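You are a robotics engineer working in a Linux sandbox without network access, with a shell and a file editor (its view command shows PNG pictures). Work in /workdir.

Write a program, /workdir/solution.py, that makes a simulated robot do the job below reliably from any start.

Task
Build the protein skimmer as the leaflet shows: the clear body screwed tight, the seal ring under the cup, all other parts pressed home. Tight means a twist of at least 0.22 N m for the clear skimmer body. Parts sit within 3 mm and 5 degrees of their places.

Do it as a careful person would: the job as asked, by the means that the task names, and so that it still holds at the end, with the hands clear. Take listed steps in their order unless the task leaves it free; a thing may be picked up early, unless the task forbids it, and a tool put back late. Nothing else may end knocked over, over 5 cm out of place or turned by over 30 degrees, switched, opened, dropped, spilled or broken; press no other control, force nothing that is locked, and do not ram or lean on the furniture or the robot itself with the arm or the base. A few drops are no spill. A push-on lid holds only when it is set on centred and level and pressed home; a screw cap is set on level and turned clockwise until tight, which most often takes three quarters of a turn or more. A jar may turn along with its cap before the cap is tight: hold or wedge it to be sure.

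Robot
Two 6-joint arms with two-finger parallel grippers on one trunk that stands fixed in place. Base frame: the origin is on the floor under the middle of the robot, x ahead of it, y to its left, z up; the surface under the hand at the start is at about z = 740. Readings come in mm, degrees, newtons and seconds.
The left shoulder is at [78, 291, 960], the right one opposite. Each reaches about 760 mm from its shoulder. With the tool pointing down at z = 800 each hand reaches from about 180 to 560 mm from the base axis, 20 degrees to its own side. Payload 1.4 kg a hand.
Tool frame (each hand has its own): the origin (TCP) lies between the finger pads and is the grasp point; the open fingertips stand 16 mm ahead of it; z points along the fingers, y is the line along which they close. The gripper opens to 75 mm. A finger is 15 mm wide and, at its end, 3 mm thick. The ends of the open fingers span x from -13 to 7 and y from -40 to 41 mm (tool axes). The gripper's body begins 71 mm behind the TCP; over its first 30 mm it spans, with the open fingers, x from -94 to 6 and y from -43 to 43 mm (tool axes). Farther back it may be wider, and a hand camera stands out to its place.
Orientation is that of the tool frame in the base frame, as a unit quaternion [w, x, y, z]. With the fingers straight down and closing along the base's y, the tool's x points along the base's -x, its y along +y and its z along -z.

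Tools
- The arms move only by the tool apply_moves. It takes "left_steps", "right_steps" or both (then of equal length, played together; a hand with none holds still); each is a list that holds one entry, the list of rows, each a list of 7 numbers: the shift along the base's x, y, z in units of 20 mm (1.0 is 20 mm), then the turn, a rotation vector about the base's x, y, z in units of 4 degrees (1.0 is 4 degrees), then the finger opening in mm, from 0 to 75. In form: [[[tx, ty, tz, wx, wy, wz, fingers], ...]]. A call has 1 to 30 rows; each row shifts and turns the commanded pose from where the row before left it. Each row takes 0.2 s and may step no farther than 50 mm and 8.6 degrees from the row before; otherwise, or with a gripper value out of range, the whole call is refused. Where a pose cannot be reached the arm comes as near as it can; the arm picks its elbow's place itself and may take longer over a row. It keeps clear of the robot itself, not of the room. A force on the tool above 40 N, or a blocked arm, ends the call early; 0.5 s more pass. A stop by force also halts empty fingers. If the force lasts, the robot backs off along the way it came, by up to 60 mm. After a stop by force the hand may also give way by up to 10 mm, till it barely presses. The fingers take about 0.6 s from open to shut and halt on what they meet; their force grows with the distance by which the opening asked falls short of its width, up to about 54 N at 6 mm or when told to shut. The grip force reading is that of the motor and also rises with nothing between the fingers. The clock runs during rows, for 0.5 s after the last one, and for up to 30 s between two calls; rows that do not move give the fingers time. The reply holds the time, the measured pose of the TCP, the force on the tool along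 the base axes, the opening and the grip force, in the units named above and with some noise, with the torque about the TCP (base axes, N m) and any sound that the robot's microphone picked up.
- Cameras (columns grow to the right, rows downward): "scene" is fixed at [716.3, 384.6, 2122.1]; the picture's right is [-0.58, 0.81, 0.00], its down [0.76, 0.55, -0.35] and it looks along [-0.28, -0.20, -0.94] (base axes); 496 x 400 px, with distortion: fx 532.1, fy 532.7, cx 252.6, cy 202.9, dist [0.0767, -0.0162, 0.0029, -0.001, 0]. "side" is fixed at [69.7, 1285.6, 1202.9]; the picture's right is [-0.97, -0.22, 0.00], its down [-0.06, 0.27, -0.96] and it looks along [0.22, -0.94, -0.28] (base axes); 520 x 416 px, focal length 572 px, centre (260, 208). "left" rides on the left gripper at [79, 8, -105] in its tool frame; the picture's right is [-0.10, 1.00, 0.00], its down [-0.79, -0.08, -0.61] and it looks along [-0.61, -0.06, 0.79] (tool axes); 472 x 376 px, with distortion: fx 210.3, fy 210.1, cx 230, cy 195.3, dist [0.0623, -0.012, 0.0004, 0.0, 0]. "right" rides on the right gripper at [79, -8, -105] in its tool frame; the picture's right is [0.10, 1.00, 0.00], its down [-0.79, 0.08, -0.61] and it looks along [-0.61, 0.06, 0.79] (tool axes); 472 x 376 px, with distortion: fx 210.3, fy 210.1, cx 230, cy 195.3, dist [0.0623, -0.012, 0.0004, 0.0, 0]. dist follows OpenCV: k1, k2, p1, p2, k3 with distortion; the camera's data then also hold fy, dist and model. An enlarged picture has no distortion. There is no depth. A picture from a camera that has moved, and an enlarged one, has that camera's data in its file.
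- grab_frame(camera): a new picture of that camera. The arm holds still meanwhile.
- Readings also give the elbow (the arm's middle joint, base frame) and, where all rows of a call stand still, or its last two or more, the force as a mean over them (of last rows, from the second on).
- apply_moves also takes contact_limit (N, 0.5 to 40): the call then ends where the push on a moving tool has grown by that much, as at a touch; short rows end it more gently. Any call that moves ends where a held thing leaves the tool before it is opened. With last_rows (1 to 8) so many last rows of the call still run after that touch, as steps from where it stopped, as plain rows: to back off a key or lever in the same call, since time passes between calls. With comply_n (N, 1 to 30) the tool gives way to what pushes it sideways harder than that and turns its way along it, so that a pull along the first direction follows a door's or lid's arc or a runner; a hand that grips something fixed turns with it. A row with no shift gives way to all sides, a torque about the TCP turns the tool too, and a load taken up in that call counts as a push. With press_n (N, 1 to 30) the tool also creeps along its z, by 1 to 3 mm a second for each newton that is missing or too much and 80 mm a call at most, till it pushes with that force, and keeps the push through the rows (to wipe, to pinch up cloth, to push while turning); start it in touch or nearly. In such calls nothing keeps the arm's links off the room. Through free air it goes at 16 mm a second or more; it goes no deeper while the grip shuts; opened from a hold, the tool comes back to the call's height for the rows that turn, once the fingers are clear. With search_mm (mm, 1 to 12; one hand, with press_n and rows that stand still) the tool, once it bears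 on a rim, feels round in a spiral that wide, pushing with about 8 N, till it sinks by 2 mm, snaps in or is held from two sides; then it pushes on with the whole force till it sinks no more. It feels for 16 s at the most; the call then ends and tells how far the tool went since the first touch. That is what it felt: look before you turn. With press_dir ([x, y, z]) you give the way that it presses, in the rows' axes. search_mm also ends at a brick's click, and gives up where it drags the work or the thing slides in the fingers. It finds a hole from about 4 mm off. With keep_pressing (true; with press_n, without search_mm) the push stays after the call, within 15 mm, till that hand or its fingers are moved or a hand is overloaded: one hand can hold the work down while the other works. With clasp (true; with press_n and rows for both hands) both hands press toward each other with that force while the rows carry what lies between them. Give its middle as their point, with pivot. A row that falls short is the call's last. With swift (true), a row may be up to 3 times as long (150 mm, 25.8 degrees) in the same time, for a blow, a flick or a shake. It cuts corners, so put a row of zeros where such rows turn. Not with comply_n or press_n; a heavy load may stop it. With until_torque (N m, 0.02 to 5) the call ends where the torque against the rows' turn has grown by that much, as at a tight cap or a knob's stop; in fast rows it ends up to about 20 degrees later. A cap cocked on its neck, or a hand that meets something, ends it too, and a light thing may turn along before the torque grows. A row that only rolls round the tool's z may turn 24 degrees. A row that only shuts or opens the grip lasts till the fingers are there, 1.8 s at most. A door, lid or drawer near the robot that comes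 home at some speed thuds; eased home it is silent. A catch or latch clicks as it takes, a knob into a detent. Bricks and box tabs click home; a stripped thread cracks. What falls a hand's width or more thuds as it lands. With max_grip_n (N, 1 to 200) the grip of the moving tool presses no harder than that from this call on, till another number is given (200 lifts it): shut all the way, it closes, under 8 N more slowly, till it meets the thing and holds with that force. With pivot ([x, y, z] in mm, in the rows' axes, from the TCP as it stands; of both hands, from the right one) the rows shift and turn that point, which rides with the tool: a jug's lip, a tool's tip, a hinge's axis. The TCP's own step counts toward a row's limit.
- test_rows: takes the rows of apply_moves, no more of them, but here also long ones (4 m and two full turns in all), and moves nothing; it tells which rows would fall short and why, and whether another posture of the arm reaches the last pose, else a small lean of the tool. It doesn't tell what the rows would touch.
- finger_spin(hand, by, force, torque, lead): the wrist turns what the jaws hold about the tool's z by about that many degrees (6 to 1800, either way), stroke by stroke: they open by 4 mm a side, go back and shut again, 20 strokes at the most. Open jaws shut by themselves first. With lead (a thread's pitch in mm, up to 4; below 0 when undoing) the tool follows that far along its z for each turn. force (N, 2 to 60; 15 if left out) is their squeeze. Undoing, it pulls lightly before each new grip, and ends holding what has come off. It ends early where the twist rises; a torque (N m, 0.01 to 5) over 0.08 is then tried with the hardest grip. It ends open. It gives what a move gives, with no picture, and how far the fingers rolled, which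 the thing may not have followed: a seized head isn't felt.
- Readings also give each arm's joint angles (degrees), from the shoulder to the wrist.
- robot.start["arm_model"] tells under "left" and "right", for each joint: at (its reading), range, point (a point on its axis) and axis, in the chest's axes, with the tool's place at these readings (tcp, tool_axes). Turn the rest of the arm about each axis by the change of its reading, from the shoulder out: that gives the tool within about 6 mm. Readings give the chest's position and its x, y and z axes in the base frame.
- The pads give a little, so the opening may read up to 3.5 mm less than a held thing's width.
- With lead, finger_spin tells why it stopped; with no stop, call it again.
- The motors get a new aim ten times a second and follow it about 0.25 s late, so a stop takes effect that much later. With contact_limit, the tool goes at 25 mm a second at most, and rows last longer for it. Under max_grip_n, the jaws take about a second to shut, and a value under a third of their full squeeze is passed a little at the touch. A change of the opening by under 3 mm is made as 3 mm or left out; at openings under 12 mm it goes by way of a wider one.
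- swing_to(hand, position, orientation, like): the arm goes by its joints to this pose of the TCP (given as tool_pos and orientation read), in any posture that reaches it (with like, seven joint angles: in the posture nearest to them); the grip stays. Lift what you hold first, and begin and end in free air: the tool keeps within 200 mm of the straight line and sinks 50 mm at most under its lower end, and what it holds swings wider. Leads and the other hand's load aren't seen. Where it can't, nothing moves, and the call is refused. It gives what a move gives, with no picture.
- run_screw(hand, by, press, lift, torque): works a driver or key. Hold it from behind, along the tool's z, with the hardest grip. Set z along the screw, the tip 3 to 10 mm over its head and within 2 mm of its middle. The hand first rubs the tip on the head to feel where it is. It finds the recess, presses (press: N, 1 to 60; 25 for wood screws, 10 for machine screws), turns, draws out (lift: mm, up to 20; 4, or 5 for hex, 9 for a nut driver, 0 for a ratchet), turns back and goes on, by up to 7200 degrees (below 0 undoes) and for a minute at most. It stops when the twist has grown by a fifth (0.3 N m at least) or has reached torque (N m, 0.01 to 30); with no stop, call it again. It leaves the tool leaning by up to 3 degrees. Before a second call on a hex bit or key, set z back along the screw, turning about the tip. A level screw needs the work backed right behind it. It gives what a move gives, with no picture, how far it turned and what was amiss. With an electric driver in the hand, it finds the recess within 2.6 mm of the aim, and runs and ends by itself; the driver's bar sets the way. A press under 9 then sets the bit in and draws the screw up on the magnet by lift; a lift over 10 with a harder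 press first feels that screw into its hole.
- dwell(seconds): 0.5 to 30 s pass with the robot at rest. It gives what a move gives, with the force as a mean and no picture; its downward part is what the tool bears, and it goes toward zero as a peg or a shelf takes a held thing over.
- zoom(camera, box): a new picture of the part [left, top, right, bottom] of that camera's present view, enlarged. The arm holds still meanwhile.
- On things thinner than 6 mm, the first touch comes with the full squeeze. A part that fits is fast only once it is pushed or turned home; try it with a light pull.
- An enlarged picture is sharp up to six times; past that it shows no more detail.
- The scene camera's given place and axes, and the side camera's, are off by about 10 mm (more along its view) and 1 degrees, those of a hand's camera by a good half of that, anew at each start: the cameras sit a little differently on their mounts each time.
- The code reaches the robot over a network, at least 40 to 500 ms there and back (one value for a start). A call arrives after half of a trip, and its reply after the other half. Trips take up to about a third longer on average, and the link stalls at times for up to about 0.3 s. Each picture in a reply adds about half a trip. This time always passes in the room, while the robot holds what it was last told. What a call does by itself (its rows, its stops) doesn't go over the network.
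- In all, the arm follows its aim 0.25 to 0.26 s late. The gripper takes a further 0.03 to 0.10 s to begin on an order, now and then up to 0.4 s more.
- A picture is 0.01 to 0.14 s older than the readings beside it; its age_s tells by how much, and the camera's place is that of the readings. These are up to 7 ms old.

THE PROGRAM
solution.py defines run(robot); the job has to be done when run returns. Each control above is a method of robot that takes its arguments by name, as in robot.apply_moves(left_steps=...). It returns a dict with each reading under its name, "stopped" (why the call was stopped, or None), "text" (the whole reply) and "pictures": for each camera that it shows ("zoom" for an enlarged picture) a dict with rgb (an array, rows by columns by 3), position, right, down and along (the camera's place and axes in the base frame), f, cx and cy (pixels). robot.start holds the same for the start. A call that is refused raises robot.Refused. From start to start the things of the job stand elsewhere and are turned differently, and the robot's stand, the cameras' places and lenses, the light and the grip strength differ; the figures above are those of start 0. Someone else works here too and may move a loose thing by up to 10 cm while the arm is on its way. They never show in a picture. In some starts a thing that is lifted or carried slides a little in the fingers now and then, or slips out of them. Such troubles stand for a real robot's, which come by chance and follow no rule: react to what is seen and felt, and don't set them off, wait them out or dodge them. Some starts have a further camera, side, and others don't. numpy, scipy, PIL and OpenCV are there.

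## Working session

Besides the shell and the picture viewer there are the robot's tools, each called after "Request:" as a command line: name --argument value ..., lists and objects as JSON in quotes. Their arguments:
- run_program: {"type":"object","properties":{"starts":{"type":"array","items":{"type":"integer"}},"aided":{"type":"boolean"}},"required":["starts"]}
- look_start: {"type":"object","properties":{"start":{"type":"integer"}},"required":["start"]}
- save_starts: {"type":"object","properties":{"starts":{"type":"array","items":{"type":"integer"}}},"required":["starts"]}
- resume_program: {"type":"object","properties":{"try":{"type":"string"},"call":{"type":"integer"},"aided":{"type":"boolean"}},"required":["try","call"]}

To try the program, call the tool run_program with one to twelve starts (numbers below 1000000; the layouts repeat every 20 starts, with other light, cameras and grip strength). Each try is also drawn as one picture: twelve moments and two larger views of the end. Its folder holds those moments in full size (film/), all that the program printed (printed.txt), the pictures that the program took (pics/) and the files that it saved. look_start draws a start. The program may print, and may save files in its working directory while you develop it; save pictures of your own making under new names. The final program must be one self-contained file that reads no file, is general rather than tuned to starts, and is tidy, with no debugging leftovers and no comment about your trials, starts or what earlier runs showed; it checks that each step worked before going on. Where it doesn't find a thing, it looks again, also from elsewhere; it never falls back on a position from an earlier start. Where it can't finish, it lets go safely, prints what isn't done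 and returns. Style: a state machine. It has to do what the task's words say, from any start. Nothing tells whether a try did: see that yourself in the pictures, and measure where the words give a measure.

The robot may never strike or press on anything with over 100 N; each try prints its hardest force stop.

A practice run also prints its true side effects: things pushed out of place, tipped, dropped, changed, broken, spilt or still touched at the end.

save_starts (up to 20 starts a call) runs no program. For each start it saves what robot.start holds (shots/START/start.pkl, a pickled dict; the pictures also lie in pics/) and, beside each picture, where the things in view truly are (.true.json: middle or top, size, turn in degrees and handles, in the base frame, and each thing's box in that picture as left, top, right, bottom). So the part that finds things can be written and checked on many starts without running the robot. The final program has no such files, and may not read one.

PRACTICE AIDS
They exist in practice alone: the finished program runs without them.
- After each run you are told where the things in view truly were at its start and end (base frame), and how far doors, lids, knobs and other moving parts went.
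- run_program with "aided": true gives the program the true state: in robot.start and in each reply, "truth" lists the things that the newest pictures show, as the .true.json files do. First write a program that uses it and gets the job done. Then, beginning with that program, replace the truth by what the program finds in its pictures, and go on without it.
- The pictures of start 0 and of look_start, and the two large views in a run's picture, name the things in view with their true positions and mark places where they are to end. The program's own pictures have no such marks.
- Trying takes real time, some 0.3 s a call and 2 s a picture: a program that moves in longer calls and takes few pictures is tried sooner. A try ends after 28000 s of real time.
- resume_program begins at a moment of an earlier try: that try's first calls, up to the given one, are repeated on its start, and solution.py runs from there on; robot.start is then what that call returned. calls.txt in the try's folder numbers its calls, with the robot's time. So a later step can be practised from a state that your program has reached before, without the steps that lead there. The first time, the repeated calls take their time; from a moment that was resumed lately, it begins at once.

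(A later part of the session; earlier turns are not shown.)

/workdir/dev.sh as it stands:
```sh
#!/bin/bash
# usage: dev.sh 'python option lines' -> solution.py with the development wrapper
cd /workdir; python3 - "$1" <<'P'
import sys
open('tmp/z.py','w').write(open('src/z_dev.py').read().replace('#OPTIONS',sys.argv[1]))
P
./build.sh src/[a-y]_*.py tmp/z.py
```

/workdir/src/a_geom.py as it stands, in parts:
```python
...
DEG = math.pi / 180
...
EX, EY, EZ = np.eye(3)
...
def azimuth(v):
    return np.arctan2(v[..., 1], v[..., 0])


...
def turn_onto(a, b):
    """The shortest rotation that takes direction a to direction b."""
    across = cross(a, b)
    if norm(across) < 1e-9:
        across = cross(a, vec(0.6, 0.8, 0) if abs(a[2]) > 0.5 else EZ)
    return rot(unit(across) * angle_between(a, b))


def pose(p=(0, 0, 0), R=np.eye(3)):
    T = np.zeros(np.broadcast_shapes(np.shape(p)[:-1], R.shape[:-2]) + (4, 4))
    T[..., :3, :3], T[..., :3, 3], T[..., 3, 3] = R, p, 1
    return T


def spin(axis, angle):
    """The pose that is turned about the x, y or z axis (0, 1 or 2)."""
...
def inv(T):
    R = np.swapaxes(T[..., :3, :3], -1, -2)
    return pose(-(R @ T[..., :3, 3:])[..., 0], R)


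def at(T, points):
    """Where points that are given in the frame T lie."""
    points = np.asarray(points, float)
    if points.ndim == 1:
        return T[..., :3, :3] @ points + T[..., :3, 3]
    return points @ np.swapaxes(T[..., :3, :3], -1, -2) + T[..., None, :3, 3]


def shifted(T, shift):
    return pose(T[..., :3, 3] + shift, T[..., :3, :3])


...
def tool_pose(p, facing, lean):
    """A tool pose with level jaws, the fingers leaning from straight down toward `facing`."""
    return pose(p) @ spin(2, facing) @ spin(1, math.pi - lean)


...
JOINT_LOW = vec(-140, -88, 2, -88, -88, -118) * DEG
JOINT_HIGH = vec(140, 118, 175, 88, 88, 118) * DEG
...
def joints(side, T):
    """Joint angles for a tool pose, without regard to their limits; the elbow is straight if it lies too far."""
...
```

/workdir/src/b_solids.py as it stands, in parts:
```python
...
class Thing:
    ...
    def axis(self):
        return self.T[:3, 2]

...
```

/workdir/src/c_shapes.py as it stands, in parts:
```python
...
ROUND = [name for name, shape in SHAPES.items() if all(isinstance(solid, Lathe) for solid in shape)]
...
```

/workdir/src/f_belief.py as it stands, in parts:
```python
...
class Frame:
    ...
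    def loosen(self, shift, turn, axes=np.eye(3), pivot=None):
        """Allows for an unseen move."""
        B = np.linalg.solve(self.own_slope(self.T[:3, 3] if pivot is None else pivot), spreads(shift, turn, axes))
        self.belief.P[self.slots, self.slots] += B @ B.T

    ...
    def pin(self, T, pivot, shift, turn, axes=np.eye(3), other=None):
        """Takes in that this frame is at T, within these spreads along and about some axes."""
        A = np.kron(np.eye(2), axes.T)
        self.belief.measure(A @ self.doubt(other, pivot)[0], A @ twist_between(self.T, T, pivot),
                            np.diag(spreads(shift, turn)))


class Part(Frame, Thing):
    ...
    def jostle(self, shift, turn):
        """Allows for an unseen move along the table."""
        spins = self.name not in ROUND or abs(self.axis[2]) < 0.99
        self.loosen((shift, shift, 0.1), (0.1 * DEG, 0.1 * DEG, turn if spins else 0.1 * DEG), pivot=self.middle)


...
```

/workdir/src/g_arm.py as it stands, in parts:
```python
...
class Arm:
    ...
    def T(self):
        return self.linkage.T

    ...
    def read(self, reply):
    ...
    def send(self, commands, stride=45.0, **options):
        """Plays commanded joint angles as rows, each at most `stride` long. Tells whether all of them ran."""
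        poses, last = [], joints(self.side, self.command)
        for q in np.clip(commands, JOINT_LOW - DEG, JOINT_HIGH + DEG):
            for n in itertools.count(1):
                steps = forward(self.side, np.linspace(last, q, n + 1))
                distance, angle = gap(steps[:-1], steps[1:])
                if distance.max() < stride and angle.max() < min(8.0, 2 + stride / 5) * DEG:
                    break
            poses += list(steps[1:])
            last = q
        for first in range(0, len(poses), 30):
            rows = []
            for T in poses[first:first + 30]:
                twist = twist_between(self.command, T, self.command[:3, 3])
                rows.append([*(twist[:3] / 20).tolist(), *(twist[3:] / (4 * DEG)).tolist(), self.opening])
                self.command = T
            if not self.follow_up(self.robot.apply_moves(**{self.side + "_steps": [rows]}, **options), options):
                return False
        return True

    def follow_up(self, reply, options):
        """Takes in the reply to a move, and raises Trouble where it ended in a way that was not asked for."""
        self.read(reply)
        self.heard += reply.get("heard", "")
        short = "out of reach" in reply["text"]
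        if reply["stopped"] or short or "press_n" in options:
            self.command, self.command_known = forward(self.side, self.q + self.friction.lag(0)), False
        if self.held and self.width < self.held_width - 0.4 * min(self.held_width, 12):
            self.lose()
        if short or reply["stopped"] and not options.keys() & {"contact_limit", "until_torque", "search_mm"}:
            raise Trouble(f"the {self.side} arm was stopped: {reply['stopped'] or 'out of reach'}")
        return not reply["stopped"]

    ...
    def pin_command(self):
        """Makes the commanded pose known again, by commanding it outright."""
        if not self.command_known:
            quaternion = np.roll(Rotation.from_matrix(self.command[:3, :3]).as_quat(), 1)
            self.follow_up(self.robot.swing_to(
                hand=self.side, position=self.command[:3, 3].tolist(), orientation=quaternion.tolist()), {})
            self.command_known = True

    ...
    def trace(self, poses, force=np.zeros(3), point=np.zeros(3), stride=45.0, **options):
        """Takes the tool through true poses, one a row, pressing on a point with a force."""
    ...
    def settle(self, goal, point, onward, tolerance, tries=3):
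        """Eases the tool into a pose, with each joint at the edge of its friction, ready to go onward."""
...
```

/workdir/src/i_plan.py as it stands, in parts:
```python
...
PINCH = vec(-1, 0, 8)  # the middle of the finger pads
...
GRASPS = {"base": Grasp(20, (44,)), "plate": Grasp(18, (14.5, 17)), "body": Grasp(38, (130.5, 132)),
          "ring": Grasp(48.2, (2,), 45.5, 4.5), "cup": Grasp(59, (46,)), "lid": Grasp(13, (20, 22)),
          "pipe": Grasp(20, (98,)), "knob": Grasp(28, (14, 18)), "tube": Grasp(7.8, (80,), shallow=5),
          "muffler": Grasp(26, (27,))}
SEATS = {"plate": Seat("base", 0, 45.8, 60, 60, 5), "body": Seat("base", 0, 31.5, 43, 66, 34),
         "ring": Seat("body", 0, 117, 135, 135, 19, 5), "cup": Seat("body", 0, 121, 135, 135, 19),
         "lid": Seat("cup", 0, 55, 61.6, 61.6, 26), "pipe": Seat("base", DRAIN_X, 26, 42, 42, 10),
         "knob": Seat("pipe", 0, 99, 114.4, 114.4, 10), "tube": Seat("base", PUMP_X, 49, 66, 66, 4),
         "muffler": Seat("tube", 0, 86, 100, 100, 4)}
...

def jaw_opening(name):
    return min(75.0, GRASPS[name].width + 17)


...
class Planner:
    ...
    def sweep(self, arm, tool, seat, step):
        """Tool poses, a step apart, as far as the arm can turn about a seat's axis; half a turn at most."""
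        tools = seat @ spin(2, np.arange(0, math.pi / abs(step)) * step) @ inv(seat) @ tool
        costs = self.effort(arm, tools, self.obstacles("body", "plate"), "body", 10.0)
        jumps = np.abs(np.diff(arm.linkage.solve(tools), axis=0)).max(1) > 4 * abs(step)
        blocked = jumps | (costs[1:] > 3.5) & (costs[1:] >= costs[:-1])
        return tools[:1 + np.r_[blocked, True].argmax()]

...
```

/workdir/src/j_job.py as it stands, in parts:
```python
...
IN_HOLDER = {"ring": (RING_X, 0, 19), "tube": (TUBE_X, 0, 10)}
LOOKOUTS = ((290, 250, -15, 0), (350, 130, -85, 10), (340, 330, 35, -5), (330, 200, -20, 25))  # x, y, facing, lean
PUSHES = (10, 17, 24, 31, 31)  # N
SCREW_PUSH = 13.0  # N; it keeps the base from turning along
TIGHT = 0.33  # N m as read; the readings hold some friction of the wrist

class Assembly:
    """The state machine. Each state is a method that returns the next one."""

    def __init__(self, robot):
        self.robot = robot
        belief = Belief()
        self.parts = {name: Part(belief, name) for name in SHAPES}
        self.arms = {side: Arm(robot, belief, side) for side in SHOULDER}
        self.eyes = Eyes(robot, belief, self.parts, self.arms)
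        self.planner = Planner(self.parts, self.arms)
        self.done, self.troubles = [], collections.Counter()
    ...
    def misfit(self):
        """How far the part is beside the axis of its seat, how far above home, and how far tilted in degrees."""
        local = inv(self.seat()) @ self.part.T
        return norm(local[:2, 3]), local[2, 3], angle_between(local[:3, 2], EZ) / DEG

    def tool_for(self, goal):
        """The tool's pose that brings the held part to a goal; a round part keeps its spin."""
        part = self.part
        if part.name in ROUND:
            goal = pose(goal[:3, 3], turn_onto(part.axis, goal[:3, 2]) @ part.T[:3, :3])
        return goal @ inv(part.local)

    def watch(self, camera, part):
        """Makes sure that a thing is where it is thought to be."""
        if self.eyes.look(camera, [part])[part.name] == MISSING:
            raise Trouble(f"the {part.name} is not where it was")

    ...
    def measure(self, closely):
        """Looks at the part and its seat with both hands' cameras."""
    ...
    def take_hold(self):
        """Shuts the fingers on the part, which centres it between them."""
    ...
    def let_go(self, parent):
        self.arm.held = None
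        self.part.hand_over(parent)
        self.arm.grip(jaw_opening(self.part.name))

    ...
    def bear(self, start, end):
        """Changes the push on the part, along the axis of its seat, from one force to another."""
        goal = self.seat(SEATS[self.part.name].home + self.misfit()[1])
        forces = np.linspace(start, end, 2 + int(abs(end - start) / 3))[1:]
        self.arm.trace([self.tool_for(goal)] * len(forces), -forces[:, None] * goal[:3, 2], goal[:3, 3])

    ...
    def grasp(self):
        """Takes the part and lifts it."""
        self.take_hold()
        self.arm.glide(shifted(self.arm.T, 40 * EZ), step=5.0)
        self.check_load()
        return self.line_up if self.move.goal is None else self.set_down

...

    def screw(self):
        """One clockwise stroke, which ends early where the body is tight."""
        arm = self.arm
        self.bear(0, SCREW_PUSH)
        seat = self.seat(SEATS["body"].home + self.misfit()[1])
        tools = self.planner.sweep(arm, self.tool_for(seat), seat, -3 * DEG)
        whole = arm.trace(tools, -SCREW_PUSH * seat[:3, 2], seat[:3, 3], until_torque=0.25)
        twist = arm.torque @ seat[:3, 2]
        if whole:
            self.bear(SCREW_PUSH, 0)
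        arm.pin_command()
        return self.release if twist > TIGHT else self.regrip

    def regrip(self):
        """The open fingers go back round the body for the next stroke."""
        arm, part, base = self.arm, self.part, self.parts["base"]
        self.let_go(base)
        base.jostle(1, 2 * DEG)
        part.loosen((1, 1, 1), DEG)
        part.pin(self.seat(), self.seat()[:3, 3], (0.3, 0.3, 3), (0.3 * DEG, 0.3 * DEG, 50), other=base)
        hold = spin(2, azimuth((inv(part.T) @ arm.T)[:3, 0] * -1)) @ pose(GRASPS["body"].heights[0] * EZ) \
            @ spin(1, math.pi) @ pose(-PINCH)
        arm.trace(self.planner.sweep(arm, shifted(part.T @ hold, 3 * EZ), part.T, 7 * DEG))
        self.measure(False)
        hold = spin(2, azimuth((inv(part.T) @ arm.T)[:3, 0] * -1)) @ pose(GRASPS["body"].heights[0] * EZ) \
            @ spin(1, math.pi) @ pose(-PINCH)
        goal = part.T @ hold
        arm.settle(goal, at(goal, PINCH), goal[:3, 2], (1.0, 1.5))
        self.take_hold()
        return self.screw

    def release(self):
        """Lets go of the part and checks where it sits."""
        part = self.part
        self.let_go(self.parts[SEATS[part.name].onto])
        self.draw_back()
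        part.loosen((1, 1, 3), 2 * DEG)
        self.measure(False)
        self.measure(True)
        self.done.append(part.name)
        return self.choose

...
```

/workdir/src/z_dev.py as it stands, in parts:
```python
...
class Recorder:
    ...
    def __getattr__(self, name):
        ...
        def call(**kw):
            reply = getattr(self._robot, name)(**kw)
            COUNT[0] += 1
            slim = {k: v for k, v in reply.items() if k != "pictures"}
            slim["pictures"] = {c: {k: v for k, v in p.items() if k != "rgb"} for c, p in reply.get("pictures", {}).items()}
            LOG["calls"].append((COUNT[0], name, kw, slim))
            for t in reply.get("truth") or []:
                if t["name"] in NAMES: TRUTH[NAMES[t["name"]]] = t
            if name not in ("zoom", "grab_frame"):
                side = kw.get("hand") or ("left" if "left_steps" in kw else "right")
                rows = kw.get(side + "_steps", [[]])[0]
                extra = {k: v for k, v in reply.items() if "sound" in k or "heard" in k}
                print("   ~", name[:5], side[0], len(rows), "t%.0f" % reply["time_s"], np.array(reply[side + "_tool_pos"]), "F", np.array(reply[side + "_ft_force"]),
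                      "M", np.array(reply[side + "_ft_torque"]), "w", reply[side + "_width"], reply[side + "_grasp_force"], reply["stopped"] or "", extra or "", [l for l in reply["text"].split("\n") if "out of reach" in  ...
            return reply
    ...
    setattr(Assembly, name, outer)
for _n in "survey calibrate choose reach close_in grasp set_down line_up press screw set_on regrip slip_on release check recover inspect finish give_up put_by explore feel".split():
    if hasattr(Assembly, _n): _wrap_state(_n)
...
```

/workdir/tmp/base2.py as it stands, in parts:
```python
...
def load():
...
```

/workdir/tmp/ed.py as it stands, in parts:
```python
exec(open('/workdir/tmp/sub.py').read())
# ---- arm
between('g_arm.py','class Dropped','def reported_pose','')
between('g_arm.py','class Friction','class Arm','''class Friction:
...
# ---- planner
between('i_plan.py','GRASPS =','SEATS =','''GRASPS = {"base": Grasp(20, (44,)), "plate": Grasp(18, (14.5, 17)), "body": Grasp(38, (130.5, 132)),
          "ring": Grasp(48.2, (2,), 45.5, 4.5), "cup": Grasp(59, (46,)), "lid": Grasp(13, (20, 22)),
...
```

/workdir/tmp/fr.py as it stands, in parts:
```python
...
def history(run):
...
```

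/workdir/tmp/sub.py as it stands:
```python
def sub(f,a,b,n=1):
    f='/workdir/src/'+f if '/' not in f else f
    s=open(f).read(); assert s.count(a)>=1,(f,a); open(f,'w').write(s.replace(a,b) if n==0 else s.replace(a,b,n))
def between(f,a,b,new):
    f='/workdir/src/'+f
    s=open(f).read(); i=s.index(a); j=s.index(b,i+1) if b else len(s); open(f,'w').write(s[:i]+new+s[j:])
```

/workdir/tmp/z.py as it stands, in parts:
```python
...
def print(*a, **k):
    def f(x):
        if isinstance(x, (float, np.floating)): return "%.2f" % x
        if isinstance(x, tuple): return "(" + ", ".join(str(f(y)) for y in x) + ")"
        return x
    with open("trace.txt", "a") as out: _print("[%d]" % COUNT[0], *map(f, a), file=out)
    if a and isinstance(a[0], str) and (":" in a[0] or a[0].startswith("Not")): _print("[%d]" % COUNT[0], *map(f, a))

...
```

```bash
cd /workdir && sed -n '/== set_on/,$p' runs/018_start14/trace.txt | cut -c1-230; tail -3 runs/018_start6/trace.txt | cut -c1-400; tail -22 runs/018_start0/trace.txt | cut -c1-200
```

```text
[139] == set_on body right wall 240 cpu 46 (0.90, 14.20, 0.30)
[140]    ~ apply r 7 t217 [377.9 -72.7 915.1] F [4.9 2.1 2.6] M [-0.03 -0.32 -0.03] w 37.00 55.80   
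[140]         misfit (1.48, 4.72, 0.41)
[141]    o look right base 0.89/4/127/1.3; body 0.72/5/209/0.6
[142]    o look left base 0.73/3/272/0.5; body 0.75/4/180/2.1
[143]    ~ apply l 20 t222 [ 151.1  525.9 1022.1] F [0.2 3.1 1.2] M [-0.02 -0.03 -0.03] w 75.00 0.10   
[143]    truth [379.0, -73.0, 846.0] 0 79.00 [779.0, 914.0] base [379.0, -73.0, 773.0] 118.00 0
[143] == screw body right wall 250 cpu 46 (0.55, 5.13, 0.30)
[144]    ~ apply r 5 t224 [377.2 -73.  913.6] F [ 0.7 -0.1 12. ] M [-0.2   0.46  0.09] w 37.00 56.00   
[144]         misfit (2.05, 3.68, 0.43)
[145]    ~ apply r 16 t229 [376.7 -71.7 912.4] F [ 1.6  0.6 13.4] M [-0.11  0.05  0.06] w 37.00 55.40   
[145]         misfit (2.28, 3.67, 0.37)
[146]    ~ apply r 5 t231 [376.7 -70.7 914.1] F [-2.3 -3.4 -1.5] M [-0.05  0.24  0.04] w 37.00 56.10   
[146]         misfit (1.41, 5.37, 0.34)
[146]    truth [379.0, -73.0, 846.0] 0 34.00 [778.0, 913.0] base [379.0, -73.0, 773.0] 118.00 0
[146] == regrip body right wall 260 cpu 46 (1.41, 5.37, 0.34)
[147]    ~ apply r 2 t232 [377.6 -70.4 914.5] F [ 0.9  0.7 -0.3] M [0.02 0.07 0.03] w 55.00 0.10   
[147]         misfit (1.41, 5.37, 0.34)
[148]    ~ apply r 26 t238 [378.8 -71.3 915.2] F [4.  3.1 0.7] M [-0.01  0.06 -0.04] w 55.00 0.10   
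[148]         misfit (2.09, 3.60, 0.25)
[149]    o look right base 0.95/0/190/0.6; body 0.69/4/126/2.2
[150]    ~ apply r 8 t240 [379.7 -71.7 915.3] F [ 1.  -0.4  1.4] M [-0.07  0.    0.03] w 55.00 0.00   
[150]         misfit (1.88, 4.70, 0.46)
[151]    ~ apply r 8 t242 [379.9 -72.4 913.6] F [-1.7 -3.   1.2] M [-0.02  0.    0.03] w 55.00 0.00   
[151]         misfit (1.88, 4.70, 0.46)
[152]    ~ apply r 2 t244 [379.7 -72.7 913.7] F [-1.7 -1.2  0.1] M [ 0.02 -0.13  0.03] w 36.70 56.00   
[152]         misfit (1.88, 4.70, 0.46)
[152]    truth [379.0, -73.0, 846.0] 0 34.00 [778.0, 913.0] base [379.0, -73.0, 773.0] 118.00 0
[152] == screw body right wall 269 cpu 46 (2.68, 4.71, 0.66)
[153]    ~ apply r 5 t246 [379.2 -71.7 912.4] F [-0.7 -0.4 10.3] M [-0.06  0.04 -0.01] w 36.70 55.70   
[153]         misfit (3.38, 3.40, 0.74)
[154]    ~ apply r 30 t256 [379.6 -74.4 912.1] F [ 2.1  0.  12.5] M [ 0.38 -0.2   0.06] w 36.70 55.30   
[154]         misfit (3.01, 2.58, 0.80)
[155]    ~ apply r 29 t263 [377.4 -71.7 910.6] F [ 0.1 -1.6 12. ] M [ 0.31 -0.49  0.03] w 36.70 55.00   
[155]         misfit (3.50, 2.30, 0.89)
[156]    ~ apply r 5 t264 [377.5 -71.  912. ] F [-3.2 -3.  -0.9] M [ 0.24 -0.14  0.03] w 36.70 55.50   
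[156]         misfit (1.78, 3.69, 0.51)
[156]    truth [379.0, -73.0, 844.0] 0 -138.00 [777.0, 912.0] base [379.0, -73.0, 773.0] 118.00 0
[156] == regrip body right wall 296 cpu 46 (1.78, 3.69, 0.51)
[157]    ~ apply r 2 t266 [378.4 -69.7 912.4] F [-0.5 -1.  -1. ] M [ 0.01 -0.01  0.02] w 54.80 0.10   
[157]         misfit (1.78, 3.69, 0.51)
[158]    ~ apply r 26 t271 [379.4 -73.5 912.8] F [-1.2 -2.1 -1.2] M [ 0.02 -0.09 -0.07] w 54.80 0.10   
[158]         misfit (2.24, 2.09, 0.29)
[159]    o look right base 0.92/0/207/0.7; body 0.62/2/125/1.3
[160]    ~ apply r 8 t274 [380.4 -72.  912.5] F [ 0.1 -0.5  0.5] M [-0.03  0.01  0.04] w 54.80 0.00   
[160]         misfit (2.12, 2.35, 0.46)
[161]    ~ apply r 2 t276 [380.  -73.2 911.3] F [-1.9 -2.4 -0.2] M [ 0.17 -0.23 -0.04] w 36.30 55.60   
[161]         misfit (2.12, 2.35, 0.46)
[161]    truth [379.0, -73.0, 844.0] 0 -138.00 [777.0, 912.0] base [379.0, -73.0, 773.0] 118.00 0
[161] == screw body right wall 304 cpu 47 (2.81, 2.36, 0.69)
[162]    ~ apply r 5 t277 [379.3 -72.5 910.2] F [ 1.   0.9 12.2] M [-0.13  0.46 -0.09] w 36.30 55.60   
[162]         misfit (3.99, 1.26, 0.80)
[163]    ~ apply r 30 t289 [378.3 -74.  910.2] F [ 3.2  0.6 13. ] M [0.25 0.13 0.08] w 36.30 54.90   
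[163]         misfit (1.62, 0.28, 0.58)
[164]    ~ apply r 29 t295 [378.6 -70.9 909.2] F [ 0.4 -1.6 13. ] M [ 0.29 -0.48  0.07] w 36.30 55.50   
[164]         misfit (1.24, 0.34, 0.60)
[165]    ~ apply r 5 t297 [378.6 -70.1 910.5] F [-0.1 -1.4  0.8] M [ 0.29 -0.13  0.03] w 36.30 55.60   
[165]         misfit (0.86, 1.64, 0.55)
[165]    truth [380.0, -72.0, 843.0] 1 49.00 [775.0, 911.0] base [379.0, -73.0, 773.0] 118.00 1
[165] == regrip body right wall 340 cpu 47 (0.86, 1.64, 0.55)
[166]    ~ apply r 2 t298 [378.7 -70.5 910.3] F [ 0.  -1.1  1. ] M [0.   0.03 0.04] w 55.20 0.00   
[166]         misfit (0.86, 1.64, 0.55)
[167]    ~ apply r 16 t302 [378.7 -74.3 913.8] F [-6.  -4.7 -2.1] M [ 0.08 -0.02 -0.08] w 55.20 0.00   
[167]         misfit (1.41, 0.93, 0.46)
[168]    o look right base 0.87/0/383/1.3; body 0.79/2/153/1.2
[169]    ~ apply r 8 t304 [377.4 -74.3 906.8] F [1.3 0.  0.8] M [-0.07 -0.03  0.05] w 55.20 0.00   
[169]         misfit (1.25, 1.85, 0.46)
[170]    ~ apply r 8 t307 [377.  -73.8 910.9] F [0.3 0.4 1.1] M [-0.05 -0.01  0.01] w 55.20 0.00   
[170]         misfit (1.25, 1.85, 0.46)
[171]    ~ apply r 8 t309 [378.  -73.3 911.9] F [2.3 1.4 0.2] M [-0.02  0.04 -0.03] w 55.20 0.10   
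[171]         misfit (1.25, 1.85, 0.46)
[172]    ~ apply r 2 t311 [376.8 -73.2 911.9] F [-1.5 -2.5  0.1] M [ 0.16  0.04 -0.02] w 37.00 55.60   
[172]         misfit (1.25, 1.85, 0.46)
[172]    truth [379.0, -73.0, 843.0] 0 49.00 [775.0, 910.0] base [379.0, -73.0, 773.0] 118.00 0
[172] == screw body right wall 349 cpu 47 (0.99, 1.85, 0.39)
[173]    ~ apply r 5 t312 [377.2 -73.7 910.8] F [ 3.   0.9 12.1] M [-0.04  0.17  0.06] w 37.00 55.80   
[173]         misfit (0.05, 0.77, 0.20)
[174]    ~ apply r 30 t319 [377.6 -72.7 909.4] F [ 4.5  3.  12.3] M [-0.34  0.29  0.13] w 37.00 56.00   
[174]         misfit (3.79, 0.10, 0.52)
[175]    ~ apply r 7 t321 [376.9 -70.3 908.8] F [ 0.9  0.9 12.4] M [ 0.   -0.32  0.05] w 37.00 56.30   
[175]         misfit (2.44, -0.11, 0.59)
[176]    ~ apply r 5 t323 [377.9 -70.4 910.5] F [-0.1  0.  -0.2] M [-0.14  0.06 -0.04] w 37.00 55.80   
[176]         misfit (1.06, 1.55, 0.10)
[176]    truth [379.0, -73.0, 842.0] 0 -57.00 [774.0, 909.0] base [379.0, -73.0, 773.0] 118.00 0
[176] == regrip body right wall 368 cpu 47 (1.06, 1.55, 0.10)
[177]    ~ apply r 2 t324 [378.2 -70.8 910.5] F [ 0.6 -0.1 -0.5] M [-0.01  0.03 -0.02] w 55.00 0.00   
[177]         misfit (1.06, 1.55, 0.10)
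[178]    ~ apply r 26 t330 [381.3 -73.  914. ] F [-1.3 -1.4 -1.1] M [-0.04 -0.03  0.01] w 55.00 0.00   
[178]         misfit (0.04, 0.91, 0.01)
[179]    o look right base 0.95/0/197/1.1; body 0.81/0/109/0.4
[180]    ~ apply r 8 t332 [381.6 -71.6 914.1] F [ 0.2 -1.6  0.3] M [-0.01 -0.01  0.04] w 55.00 0.20   
[180]         misfit (0.04, 1.21, 0.04)
[181]    ~ apply r 8 t335 [381.1 -72.2 911. ] F [2.8 1.6 1.6] M [-0.01  0.01  0.01] w 55.00 0.10   
[181]         misfit (0.04, 1.21, 0.04)
[182]    ~ apply r 8 t337 [379.9 -72.4 910. ] F [0.9 0.7 0.8] M [-0.01  0.03  0.02] w 55.00 0.00   
[182]         misfit (0.04, 1.21, 0.04)
[183]    ~ apply r 2 t338 [379.7 -72.6 909.8] F [-2.  -2.6  0.3] M [ 0.15 -0.19  0.01] w 37.00 55.90   
[183]         misfit (0.04, 1.21, 0.04)
[183]    truth [379.0, -73.0, 842.0] 0 -57.00 [774.0, 909.0] base [379.0, -73.0, 773.0] 118.00 0
[183] == screw body right wall 378 cpu 47 (0.73, 1.21, 0.22)
[184]    ~ apply r 5 t340 [379.  -72.  908.4] F [ 1.6  0.7 13.5] M [-0.1   0.34 -0.04] w 37.00 55.70   
[184]         misfit (2.01, -0.18, 0.37)
[185]    ~ apply r 30 t347 [379.9 -78.1 908.6] F [ 4.7  0.3 14.2] M [0.04 0.31 0.9 ] w 36.70 55.70   
[185]         misfit (7.25, -0.70, 0.87)
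[186]    ~ apply r 29 t350 [393.4 -89.2 908.4] F [ 0.2 -0.4  0.4] M [-0.02  0.02  0.02] w 0.00 42.90 stopped in row 14 (right hand): the held thing left the tool; the commanded pose is now the measured one  
[186] screw: the body has slipped out of the fingers
[31]    o glance left base 0.86/0/267/1.2; body-; holder 0.94/0/45/1.0; pipe-; tube-; plate-; cup 0.80/0/26/0.3; ring 0.54/0/43/0.2; lid 0.93/0/41/1.3; muffler 0.85/0/60/0.1; knob 0.86/0/34/0.4
[32]    ~ apply l 16 t56 [344.1 322.2 998.2] F [ 1.5 -0.1 -0.3] M [ 0.01 -0.03  0.01] w 74.90 0.10   ['left hand out of reach, approached as far as the arm can: row 16 (row 16: joint 4 at its end (1 is at the shoulder); short by 6.0 mm and 4.0 degrees)']
[32] calibrate: the left arm was stopped: out of reach
[236]         misfit (2.23, 1.03, 0.33)
[237]    ~ apply l 2 t412 [322.6  12.  911.3] F [-0.5  0.   1.4] M [ 0.15  0.2  -0.03] w 36.20 53.70   
[237]         misfit (2.23, 1.03, 0.33)
[237]    truth [322.0, 16.0, 842.0] 0 -4.00 [774.0, 909.0] base [322.0, 16.0, 773.0] 96.00 0
[237] == screw body left wall 470 cpu 54 (1.77, 1.02, 0.27)
[238]    ~ apply l 5 t413 [322.5  12.8 909.3] F [-4.8  4.4  9.8] M [-0.51 -0.53  0.12] w 36.20 54.00   
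[238]         misfit (4.88, -0.84, 1.01)
[239]    ~ apply l 30 t420 [335.1  10.4 910.7] F [ 3.  -2.6  2.2] M [-0.36 -0.1   0.1 ] w 36.50 53.70 stopped in row 26 (left hand): the torque grew by the amount asked; the commanded pose is now the 
[240]    ~ swing l 0 t421 [335.   10.9 910.7] F [-1.4  2.4 -1.9] M [-0.33 -0.13 -0.01] w 36.50 54.10   
[240]    truth [331.0, 15.0, 842.0] 0 -28.00 [774.0, 909.0] base [331.0, 15.0, 773.0] 71.00 0
[240] == regrip body left wall 484 cpu 54 (19.43, 0.85, 1.87)
[241]    ~ apply l 2 t422 [335.3  10.7 910.8] F [ 1.2 -1.5  0.2] M [-0.03 -0.06 -0.01] w 54.50 0.00   
[242]    ~ apply l 10 t424 [330.9   7.7 914.8] F [ 4.3 -1.9  0.2] M [ 0.    0.03 -0.03] w 54.50 0.10   
[243]    o look left base!missing 0.10/4/250/5.0; body 0.89/7/118/6.5
[244]    ~ apply l 8 t427 [331.7   9.9 914.8] F [-0.2  0.1  1.5] M [ 0.05  0.   -0.07] w 54.50 0.10   
[245]    ~ apply l 8 t429 [331.8  10.9 911. ] F [-0.6 -0.2  0.5] M [ 0.05 -0.02 -0.03] w 54.50 0.00   
[246]    ~ apply l 2 t431 [332.   11.1 911. ] F [-0.3  1.8 -0.2] M [-0.09 -0.21  0.06] w 36.80 53.90   
[246]    truth [331.0, 15.0, 842.0] 0 -28.00 [774.0, 909.0] base [331.0, 15.0, 773.0] 71.00 0
[246] == screw body left wall 491 cpu 54 (12.19, 0.99, 0.64)
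[247]    ~ apply l 5 t432 [328.7  15.6 910.2] F [-1.6 -1.7  8.3] M [0.36 0.34 0.01] w 36.80 54.50   
[248]    ~ apply l 30 t439 [339.9   7.8 909.9] F [ 1.4 -0.2  0.1] M [-0.01 -0.04  0.02] w 0.00 41.70 stopped in row 29 (left hand): the held thing left the tool; the commanded pose is now the measured
[248] screw: the body has slipped out of the fingers
```

```bash
cd /workdir && sed -n '/== set_on/,$p' runs/018_start0/trace.txt | grep -E "truth|apply . (30|29|[12][0-9]|[679]) " | cut -c1-200 | tail -24; python3 - <<'E'
import pickle
L=pickle.load(open('/workdir/runs/018_start0/log.pkl','rb'))
print(L['calls'][238][3]['stopped']); print([k for k in L['calls'][238][3]])
for n,name,kw,r in L['calls'][::-1]:
    if r.get('truth'):
        for t in r['truth']: print(t)
        break
E
```

```text
[191]    ~ apply l 30 t320 [313.2   9.2 913.4] F [1.6 0.1 1.3] M [-0.01  0.15 -0.01] w 36.20 53.30 stopped in row 30 (left hand): the torque grew by the amount asked; the commanded pose is now the mea
[192]    truth [316.0, 14.0, 843.0] 0 171.00 [775.0, 910.0] base [316.0, 14.0, 773.0] 108.00 0
[194]    ~ apply l 14 t326 [317.9  10.8 914.8] F [-0.1  0.3 -0.3] M [-0.05 -0.01 -0.04] w 55.10 0.00   
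[198]    truth [316.0, 14.0, 843.0] 0 171.00 [775.0, 910.0] base [316.0, 14.0, 773.0] 108.00 0
[200]    ~ apply l 30 t343 [314.    9.2 910.1] F [ 0.   0.9 12.6] M [0.23 0.04 0.09] w 36.20 53.10   
[201]    ~ apply l 30 t350 [311.8  11.1 912.6] F [-0.8  1.7 -0.2] M [-0.11  0.07 -0.06] w 36.20 52.90 stopped in row 24 (left hand): the torque grew by the amount asked; the commanded pose is now the 
[202]    truth [316.0, 14.0, 842.0] 0 18.00 [774.0, 909.0] base [316.0, 14.0, 773.0] 109.00 0
[204]    ~ apply l 23 t357 [317.6  10.3 913.9] F [ 0.3 -0.6 -0.6] M [-0.03 -0.07 -0.06] w 55.10 0.10   
[209]    truth [316.0, 14.0, 842.0] 0 18.00 [774.0, 909.0] base [316.0, 14.0, 773.0] 109.00 0
[211]    ~ apply l 30 t370 [316.9   9.7 913.3] F [-0.4 -0.6  1.9] M [-0.06 -0.35  0.08] w 36.20 51.90 stopped in row 7 (left hand): the torque grew by the amount asked; the commanded pose is now the m
[212]    truth [316.0, 14.0, 842.0] 0 11.00 [774.0, 909.0] base [315.0, 13.0, 773.0] 110.00 0
[218]    truth [315.0, 13.0, 842.0] 0 11.00 [774.0, 909.0] base [315.0, 13.0, 773.0] 110.00 0
[220]    ~ apply l 30 t388 [322.2  10.4 910.4] F [1.9 0.3 1.4] M [-0.19 -0.23 -0.03] w 36.20 50.40 stopped in row 21 (left hand): the torque grew by the amount asked; the commanded pose is now the mea
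[221]    truth [322.0, 15.0, 842.0] 0 -3.00 [774.0, 909.0] base [322.0, 15.0, 773.0] 96.00 0
[223]    ~ apply l 9 t392 [320.1  12.  915.5] F [-0.3  1.9 -1.2] M [-0.02 -0.09 -0.03] w 55.10 0.00   
[227]    truth [322.0, 15.0, 842.0] 0 -3.00 [774.0, 909.0] base [322.0, 15.0, 773.0] 96.00 0
[229]    ~ apply l 30 t401 [323.2  10.6 911.9] F [ 1.5 -3.   2.5] M [-0.13 -0.21 -0.01] w 36.20 53.80 stopped in row 4 (left hand): the torque grew by the amount asked; the commanded pose is now the m
[230]    truth [322.0, 16.0, 842.0] 0 -4.00 [774.0, 909.0] base [322.0, 16.0, 773.0] 96.00 0
[237]    truth [322.0, 16.0, 842.0] 0 -4.00 [774.0, 909.0] base [322.0, 16.0, 773.0] 96.00 0
[239]    ~ apply l 30 t420 [335.1  10.4 910.7] F [ 3.  -2.6  2.2] M [-0.36 -0.1   0.1 ] w 36.50 53.70 stopped in row 26 (left hand): the torque grew by the amount asked; the commanded pose is now the 
[240]    truth [331.0, 15.0, 842.0] 0 -28.00 [774.0, 909.0] base [331.0, 15.0, 773.0] 71.00 0
[242]    ~ apply l 10 t424 [330.9   7.7 914.8] F [ 4.3 -1.9  0.2] M [ 0.    0.03 -0.03] w 54.50 0.10   
[246]    truth [331.0, 15.0, 842.0] 0 -28.00 [774.0, 909.0] base [331.0, 15.0, 773.0] 71.00 0
[248]    ~ apply l 30 t439 [339.9   7.8 909.9] F [ 1.4 -0.2  0.1] M [-0.01 -0.04  0.02] w 0.00 41.70 stopped in row 29 (left hand): the held thing left the tool; the commanded pose is now the measured
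stopped in row 26 (left hand): the torque grew by the amount asked; the commanded pose is now the measured one
['stopped', 'text', 'time_s', 'left_tool_pos', 'left_orientation', 'left_ft_force', 'left_ft_torque', 'left_width', 'left_grasp_force', 'left_joint angles', 'left_elbow', 'right_tool_pos', 'right_orientation', 'right_ft_force', 'right_ft_torque', 'right_width', 'right_grasp_force', 'right_joint angles', 'right_elbow', "left joints allow a turn about the tool's z of", 'chest position', 'chest axes', 'stopped in row 26 (left hand)', 'truth', 'pictures']
{'name': 'skimmer base', 'centre': [315.0, 13.0, 773.0], 'size': [184.0, 100.0, 66.0], 'yaw': 56.0, 'tilt': 0, 'foot_top_z': [740.0, 806.0]}
{'name': 'black seal ring', 'centre': [300.0, -207.0, 761.0], 'size': [48.0, 48.0, 4.0], 'yaw': -100.0, 'tilt': 0, 'foot_top_z': [759.0, 763.0]}
{'name': 'red bubble plate', 'centre': [315.0, 13.0, 798.0], 'size': [56.0, 56.0, 20.0], 'yaw': -85.0, 'tilt': 0, 'foot_top_z': [788.0, 808.0]}
{'name': 'clear skimmer body', 'centre': [315.0, 13.0, 842.0], 'size': [78.0, 78.0, 135.0], 'yaw': -43.0, 'tilt': 0, 'foot_top_z': [774.0, 909.0]}
{'name': 'collection cup', 'centre': [495.0, -257.0, 771.0], 'size': [59.0, 59.0, 62.0], 'yaw': 131.0, 'tilt': 0, 'foot_top_z': [740.0, 802.0]}
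{'name': 'red cup lid', 'centre': [540.0, -17.0, 753.0], 'size': [59.0, 59.0, 26.0], 'yaw': 115.0, 'tilt': 0, 'foot_top_z': [740.0, 766.0]}
{'name': 'grey drain pipe', 'centre': [319.0, 405.0, 797.0], 'size': [20.0, 20.0, 115.0], 'yaw': -96.0, 'tilt': 0, 'foot_top_z': [740.0, 855.0]}
{'name': 'red level knob', 'centre': [460.0, 125.0, 754.0], 'size': [28.0, 28.0, 27.0], 'yaw': -117.0, 'tilt': 0, 'foot_top_z': [740.0, 767.0]}
{'name': 'blue air tube', 'centre': [285.0, -287.0, 800.0], 'size': [8.0, 8.0, 100.0], 'yaw': -100.0, 'tilt': 0, 'foot_top_z': [750.0, 850.0]}
{'name': 'white air muffler', 'centre': [449.0, -391.0, 753.0], 'size': [26.0, 26.0, 42.0], 'yaw': 36.0, 'tilt': 90, 'foot_top_z': [740.0, 766.0]}
{'name': 'skimmer parts holder', 'centre': [295.0, -236.0, 754.0], 'size': [150.0, 76.0, 28.0], 'yaw': -100.0, 'tilt': 0, 'foot_top_z': [740.0, 768.0]}
{'name': 'leaflet', 'centre': [705.0, -36.0, 873.0], 'size': [420.0, 193.0, 265.0], 'yaw': -92.0, 'tilt': 0, 'foot_top_z': [740.0, 1005.0]}
```

View /workdir/runs/018_start14/pics/179_zoom.png

```text
The path /workdir/runs/018_start14/pics/179_zoom.png does not exist. Please provide a valid path.
```

```bash
cd /workdir && python3 - <<'E'
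import pickle
s=pickle.load(open('shots/6/start.pkl','rb'))
print([j['range'] for j in s['arm_model']['left']['joints']] if 'joints' in s['arm_model']['left'] else s['arm_model']['left'])
exec(open('/workdir/tmp/fr.py').read().split("if __name__")[0])
for n,s,qs,q,r,kw in history('018_start6')[-1:]: print(qs[-4:]/DEG,q/DEG,r['left_joint angles'])
for x, y, facing, lean in LOOKOUTS: print(joints('left',tool_pose((x, y, 1000), facing * DEG, lean * DEG))/DEG)
E
ls runs/018_start14/pics | sed -n '150,156p'; cat tmp/ov.py
```

```text
{'at': [15.44, 12.63, 0.0, 93.42, 75.04, 89.74, 15.51], 'range': [[-148.0, 173.0], [-88.0, 118.0], [0.0, 0.0], [2.0, 175.0], [-88.0, 88.0], [2.0, 178.0], [-118.0, 118.0]], 'point': [[60.0, 300.0, -40.9], [79.3, 294.7, 0.0], [79.3, 294.7, 0.0], [134.9, 279.3, 257.6], [377.9, 212.2, 247.6], [414.6, 202.1, 172.8], [375.8, 212.6, 138.3]], 'axis': [[0.0, 0.0, -1.0], [0.2662, 0.9639, 0.0], [0.0, 0.0, 0.0], [0.2662, 0.9639, 0.0], [0.2662, 0.9639, 0.0], [0.9637, -0.2662, -0.0189], [0.0194, -0.0006, 0.9998]], 'slides': [False, False, False, False, False, False, False], 'tcp': [329.3, 212.6, 8.2], 'tool_axes': [[-0.9998, -0.0013, 0.0194], [-0.0013, 1.0, 0.0006], [-0.0194, 0.0006, -0.9998]]}
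[[  2.8   18.45  80.26  87.36  -3.25  -8.31]
 [  5.4   18.55  80.28  87.9   -2.86 -13.17]
 [  8.01  18.64  80.3   88.45  -2.47 -18.03]
 [ 10.61  18.73  80.32  89.    -2.08 -22.9 ]] [  9.05  18.15  81.03  87.7   -2.54 -20.51] [-9.1, 18.1, 0.0, 81.1, 87.7, 87.4, 20.5]
[-12.7    1.65  98.38  79.97  -0.     2.3 ]
[-32.34  14.55  82.5   76.84  -7.94  52.24]
[ 10.96  15.01  84.07  85.49  -2.04 -23.96]
[-20.36  -9.92 109.97  54.95   0.15  -0.33]
161_zoom.png
162_zoom.json
162_zoom.png
164_zoom.json
164_zoom.png
165_zoom.json
165_zoom.png
exec(open('/workdir/exp/dev.py').read())
os.path.exists("/workdir/tmp/a.png") and os.remove("/workdir/tmp/a.png")
ims=[]; sc=float(os.environ.get('SC',1.5))
for a in sys.argv[1:]:
    if 'start' in a: run=a; log=run_log(run); continue
    ims.append(overlay(run,log,int(a.rstrip('r')),sc,a.endswith('r')))
sheet(ims,int(os.environ.get('COLS',2 if len(ims)<=4 else 3)))
```

```bash
cd /workdir && python3 - <<'E'
exec(open('/workdir/tmp/sub.py').read())
sub('g_arm.py','np.clip(commands, JOINT_LOW - DEG, JOINT_HIGH + DEG)','np.clip(commands, JOINT_LOW + 0.4 * DEG, JOINT_HIGH - 0.4 * DEG)')
sub('g_arm.py','''        if self.held and self.width < self.held_width - 0.4 * min(self.held_width, 12):
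''','''        slack = self.held and self.width < self.held_width - 0.4 * min(self.held_width, 12)
        if slack or self.held and "left the tool" in (reply["stopped"] or ""):
''')
sub('j_job.py','(340, 330, 35, -5)','(340, 330, 35, 5)')
between('j_job.py','SCREW_PUSH =','\n\nclass Assembly','''SCREW_PUSH, TIGHTEN_PUSH = 10.0, 18.0  # N; they keep the base from turning along
TIGHT = 0.42  # N m as read, which includes some friction of the wrist
''')
between('j_job.py','    def tool_for','    def watch','''    def aligned(self, goal):
        """The part's pose at a goal; a round part keeps its spin."""
        part = self.part
        return pose(goal[:3, 3], turn_onto(part.axis, goal[:3, 2]) @ part.T[:3, :3]) if part.name in ROUND else goal

    def tool_for(self, goal):
        return self.aligned(goal) @ inv(self.part.local)

    def on_axis(self):
        """The pose on the axis of the seat that is nearest to the part."""
        return self.aligned(self.seat(SEATS[self.part.name].home + self.misfit()[1]))

''')
sub('j_job.py','''        goal = self.seat(SEATS[self.part.name].home + self.misfit()[1])
        forces''','''        goal = self.on_axis()
        forces''')
between('j_job.py','    def screw','    def release','''    def screw(self):
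        """One clockwise stroke, which ends early where the body resists."""
        arm, seat = self.arm, self.on_axis()
        tools = self.planner.sweep(arm, self.tool_for(seat), seat, -3 * DEG)
        self.bear(0, SCREW_PUSH)
        for first in range(0, len(tools), 30):
            if not arm.trace(tools[first:first + 30], -SCREW_PUSH * seat[:3, 2], seat[:3, 3], until_torque=0.1):
                arm.pin_command()
                return self.tighten
            if arm.torque @ seat[:3, 2] > 0.25:
                self.bear(SCREW_PUSH, 0)
                return self.tighten
        self.bear(SCREW_PUSH, 0)
        return self.regrip

    def tighten(self):
        """Turns on in small steps, reading the twist after each."""
        arm, seat = self.arm, self.on_axis()
        tools = self.planner.sweep(arm, self.tool_for(seat), seat, -2 * DEG)[1:14]
        self.bear(0, TIGHTEN_PUSH)
        twists = [0.0]
        for tool in tools:
            arm.trace([tool], -TIGHTEN_PUSH * seat[:3, 2], seat[:3, 3])
            twists.append(arm.torque @ seat[:3, 2])
            if twists[-1] > TIGHT or len(twists) > 5 and max(twists) < 0.17:
                break
        self.bear(TIGHTEN_PUSH, 0)
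        if twists[-1] > TIGHT:
            return self.release
        return self.screw if len(tools) > 10 and max(twists) < 0.17 else self.regrip

    def regrip(self):
        """The open fingers go back round the body for the next stroke."""
        arm, part, base = self.arm, self.part, self.parts["base"]

        def straight_over():
            spun = azimuth((inv(part.T) @ arm.T)[:3, 0]) + math.pi
            return part.T @ axial_hold(spun, GRASPS["body"].heights[0], 0.0, 0.0)

        self.let_go(base)
        part.loosen(3, 2 * DEG)
        part.pin(self.on_axis(), part.origin, (0.2, 0.2, 9), (0.2 * DEG, 0.2 * DEG, 9), other=base)
        base.jostle(1.5, 3 * DEG)
        arm.trace(self.planner.sweep(arm, shifted(straight_over(), 3 * EZ), part.T, 7 * DEG))
        self.measure(False)
        goal = straight_over()
        arm.settle(goal, at(goal, PINCH), goal[:3, 2], (1.2, 1.5))
        self.take_hold()
        return self.screw

''')
sub('i_plan.py','''        holds = spin(2, turn * DEG) @ pose(height[:, None] * EZ) @ spin(1, (180 - lean) * DEG) \\
            @ pose(-PINCH - EZ * grasp.shallow)
''','''        holds = axial_hold(turn * DEG, height[:, None], lean * DEG, grasp.shallow)
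''')
sub('i_plan.py','def jaw_opening','''def axial_hold(turn, height, lean, shallow):
    """A tool pose, in a part's frame, that pinches the part across its axis."""
    return spin(2, turn) @ pose(height * EZ) @ spin(1, math.pi - lean) @ pose(-PINCH - EZ * shallow)


def jaw_opening''')
sub('z_dev.py','set_on regrip','set_on regrip tighten')
sub('z_dev.py','''reply["stopped"] or "", extra''','''(reply["stopped"] or "")[:70], extra''')
E
./dev.sh 'RESUME=("018_start14",172,"screw")'
```

```text
(no output)
```

Request:
resume_program --try "018_start14" --call 172 --aided true

```text
start 14: the program ran to its end; ended at 389 s after 48 calls; force stops 0; side effects: none; picture: runs/019_start14/film.png
truly, at the start (base frame, mm): skimmer base middle [379.0, -73.0, 773.0], turned 118.0 degrees; black seal ring middle [490.0, -277.0, 761.0], turned -95.0 degrees; red bubble plate middle [442.0, 105.0, 750.0], turned 33.0 degrees; clear skimmer body middle [590.0, 346.0, 773.0], turned -113.0 degrees; collection cup middle [357.0, -410.0, 771.0], turned 176.0 degrees; red cup lid middle [589.0, -237.0, 753.0], turned -87.0 degrees; grey drain pipe middle [405.0, 335.0, 797.0], turned -87.0 degrees; red level knob middle [543.0, -30.0, 754.0], turned -100.0 degrees; blue air tube middle [482.0, -359.0, 800.0], turned -95.0 degrees; white air muffler middle [440.0, -473.0, 753.0], turned -160.0 degrees; skimmer parts holder middle [487.0, -307.0, 754.0], turned -95.0 degrees
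truly, at the end (base frame, mm): skimmer base middle [379.0, -73.0, 773.0], turned 118.0 degrees; black seal ring middle [489.0, -277.0, 761.0], turned -93.0 degrees; red bubble plate middle [379.0, -73.0, 798.0], turned 103.0 degrees; clear skimmer body middle [379.0, -73.0, 842.0], turned -94.0 degrees; collection cup middle [357.0, -410.0, 771.0], turned 176.0 degrees; red cup lid middle [589.0, -237.0, 753.0], turned -87.0 degrees; grey drain pipe middle [405.0, 335.0, 797.0], turned -87.0 degrees; red level knob middle [543.0, -30.0, 754.0], turned -100.0 degrees; blue air tube middle [482.0, -359.0, 800.0], turned -95.0 degrees; white air muffler middle [440.0, -473.0, 753.0], turned -160.0 degrees; skimmer parts holder middle [487.0, -307.0, 754.0], turned -95.0 degrees; leaflet middle [786.0, 40.0, 873.0], turned -97.0 degrees
[220] line_up: the ring does not show in the fingers
wall 346 cpu 3 calls 220
```

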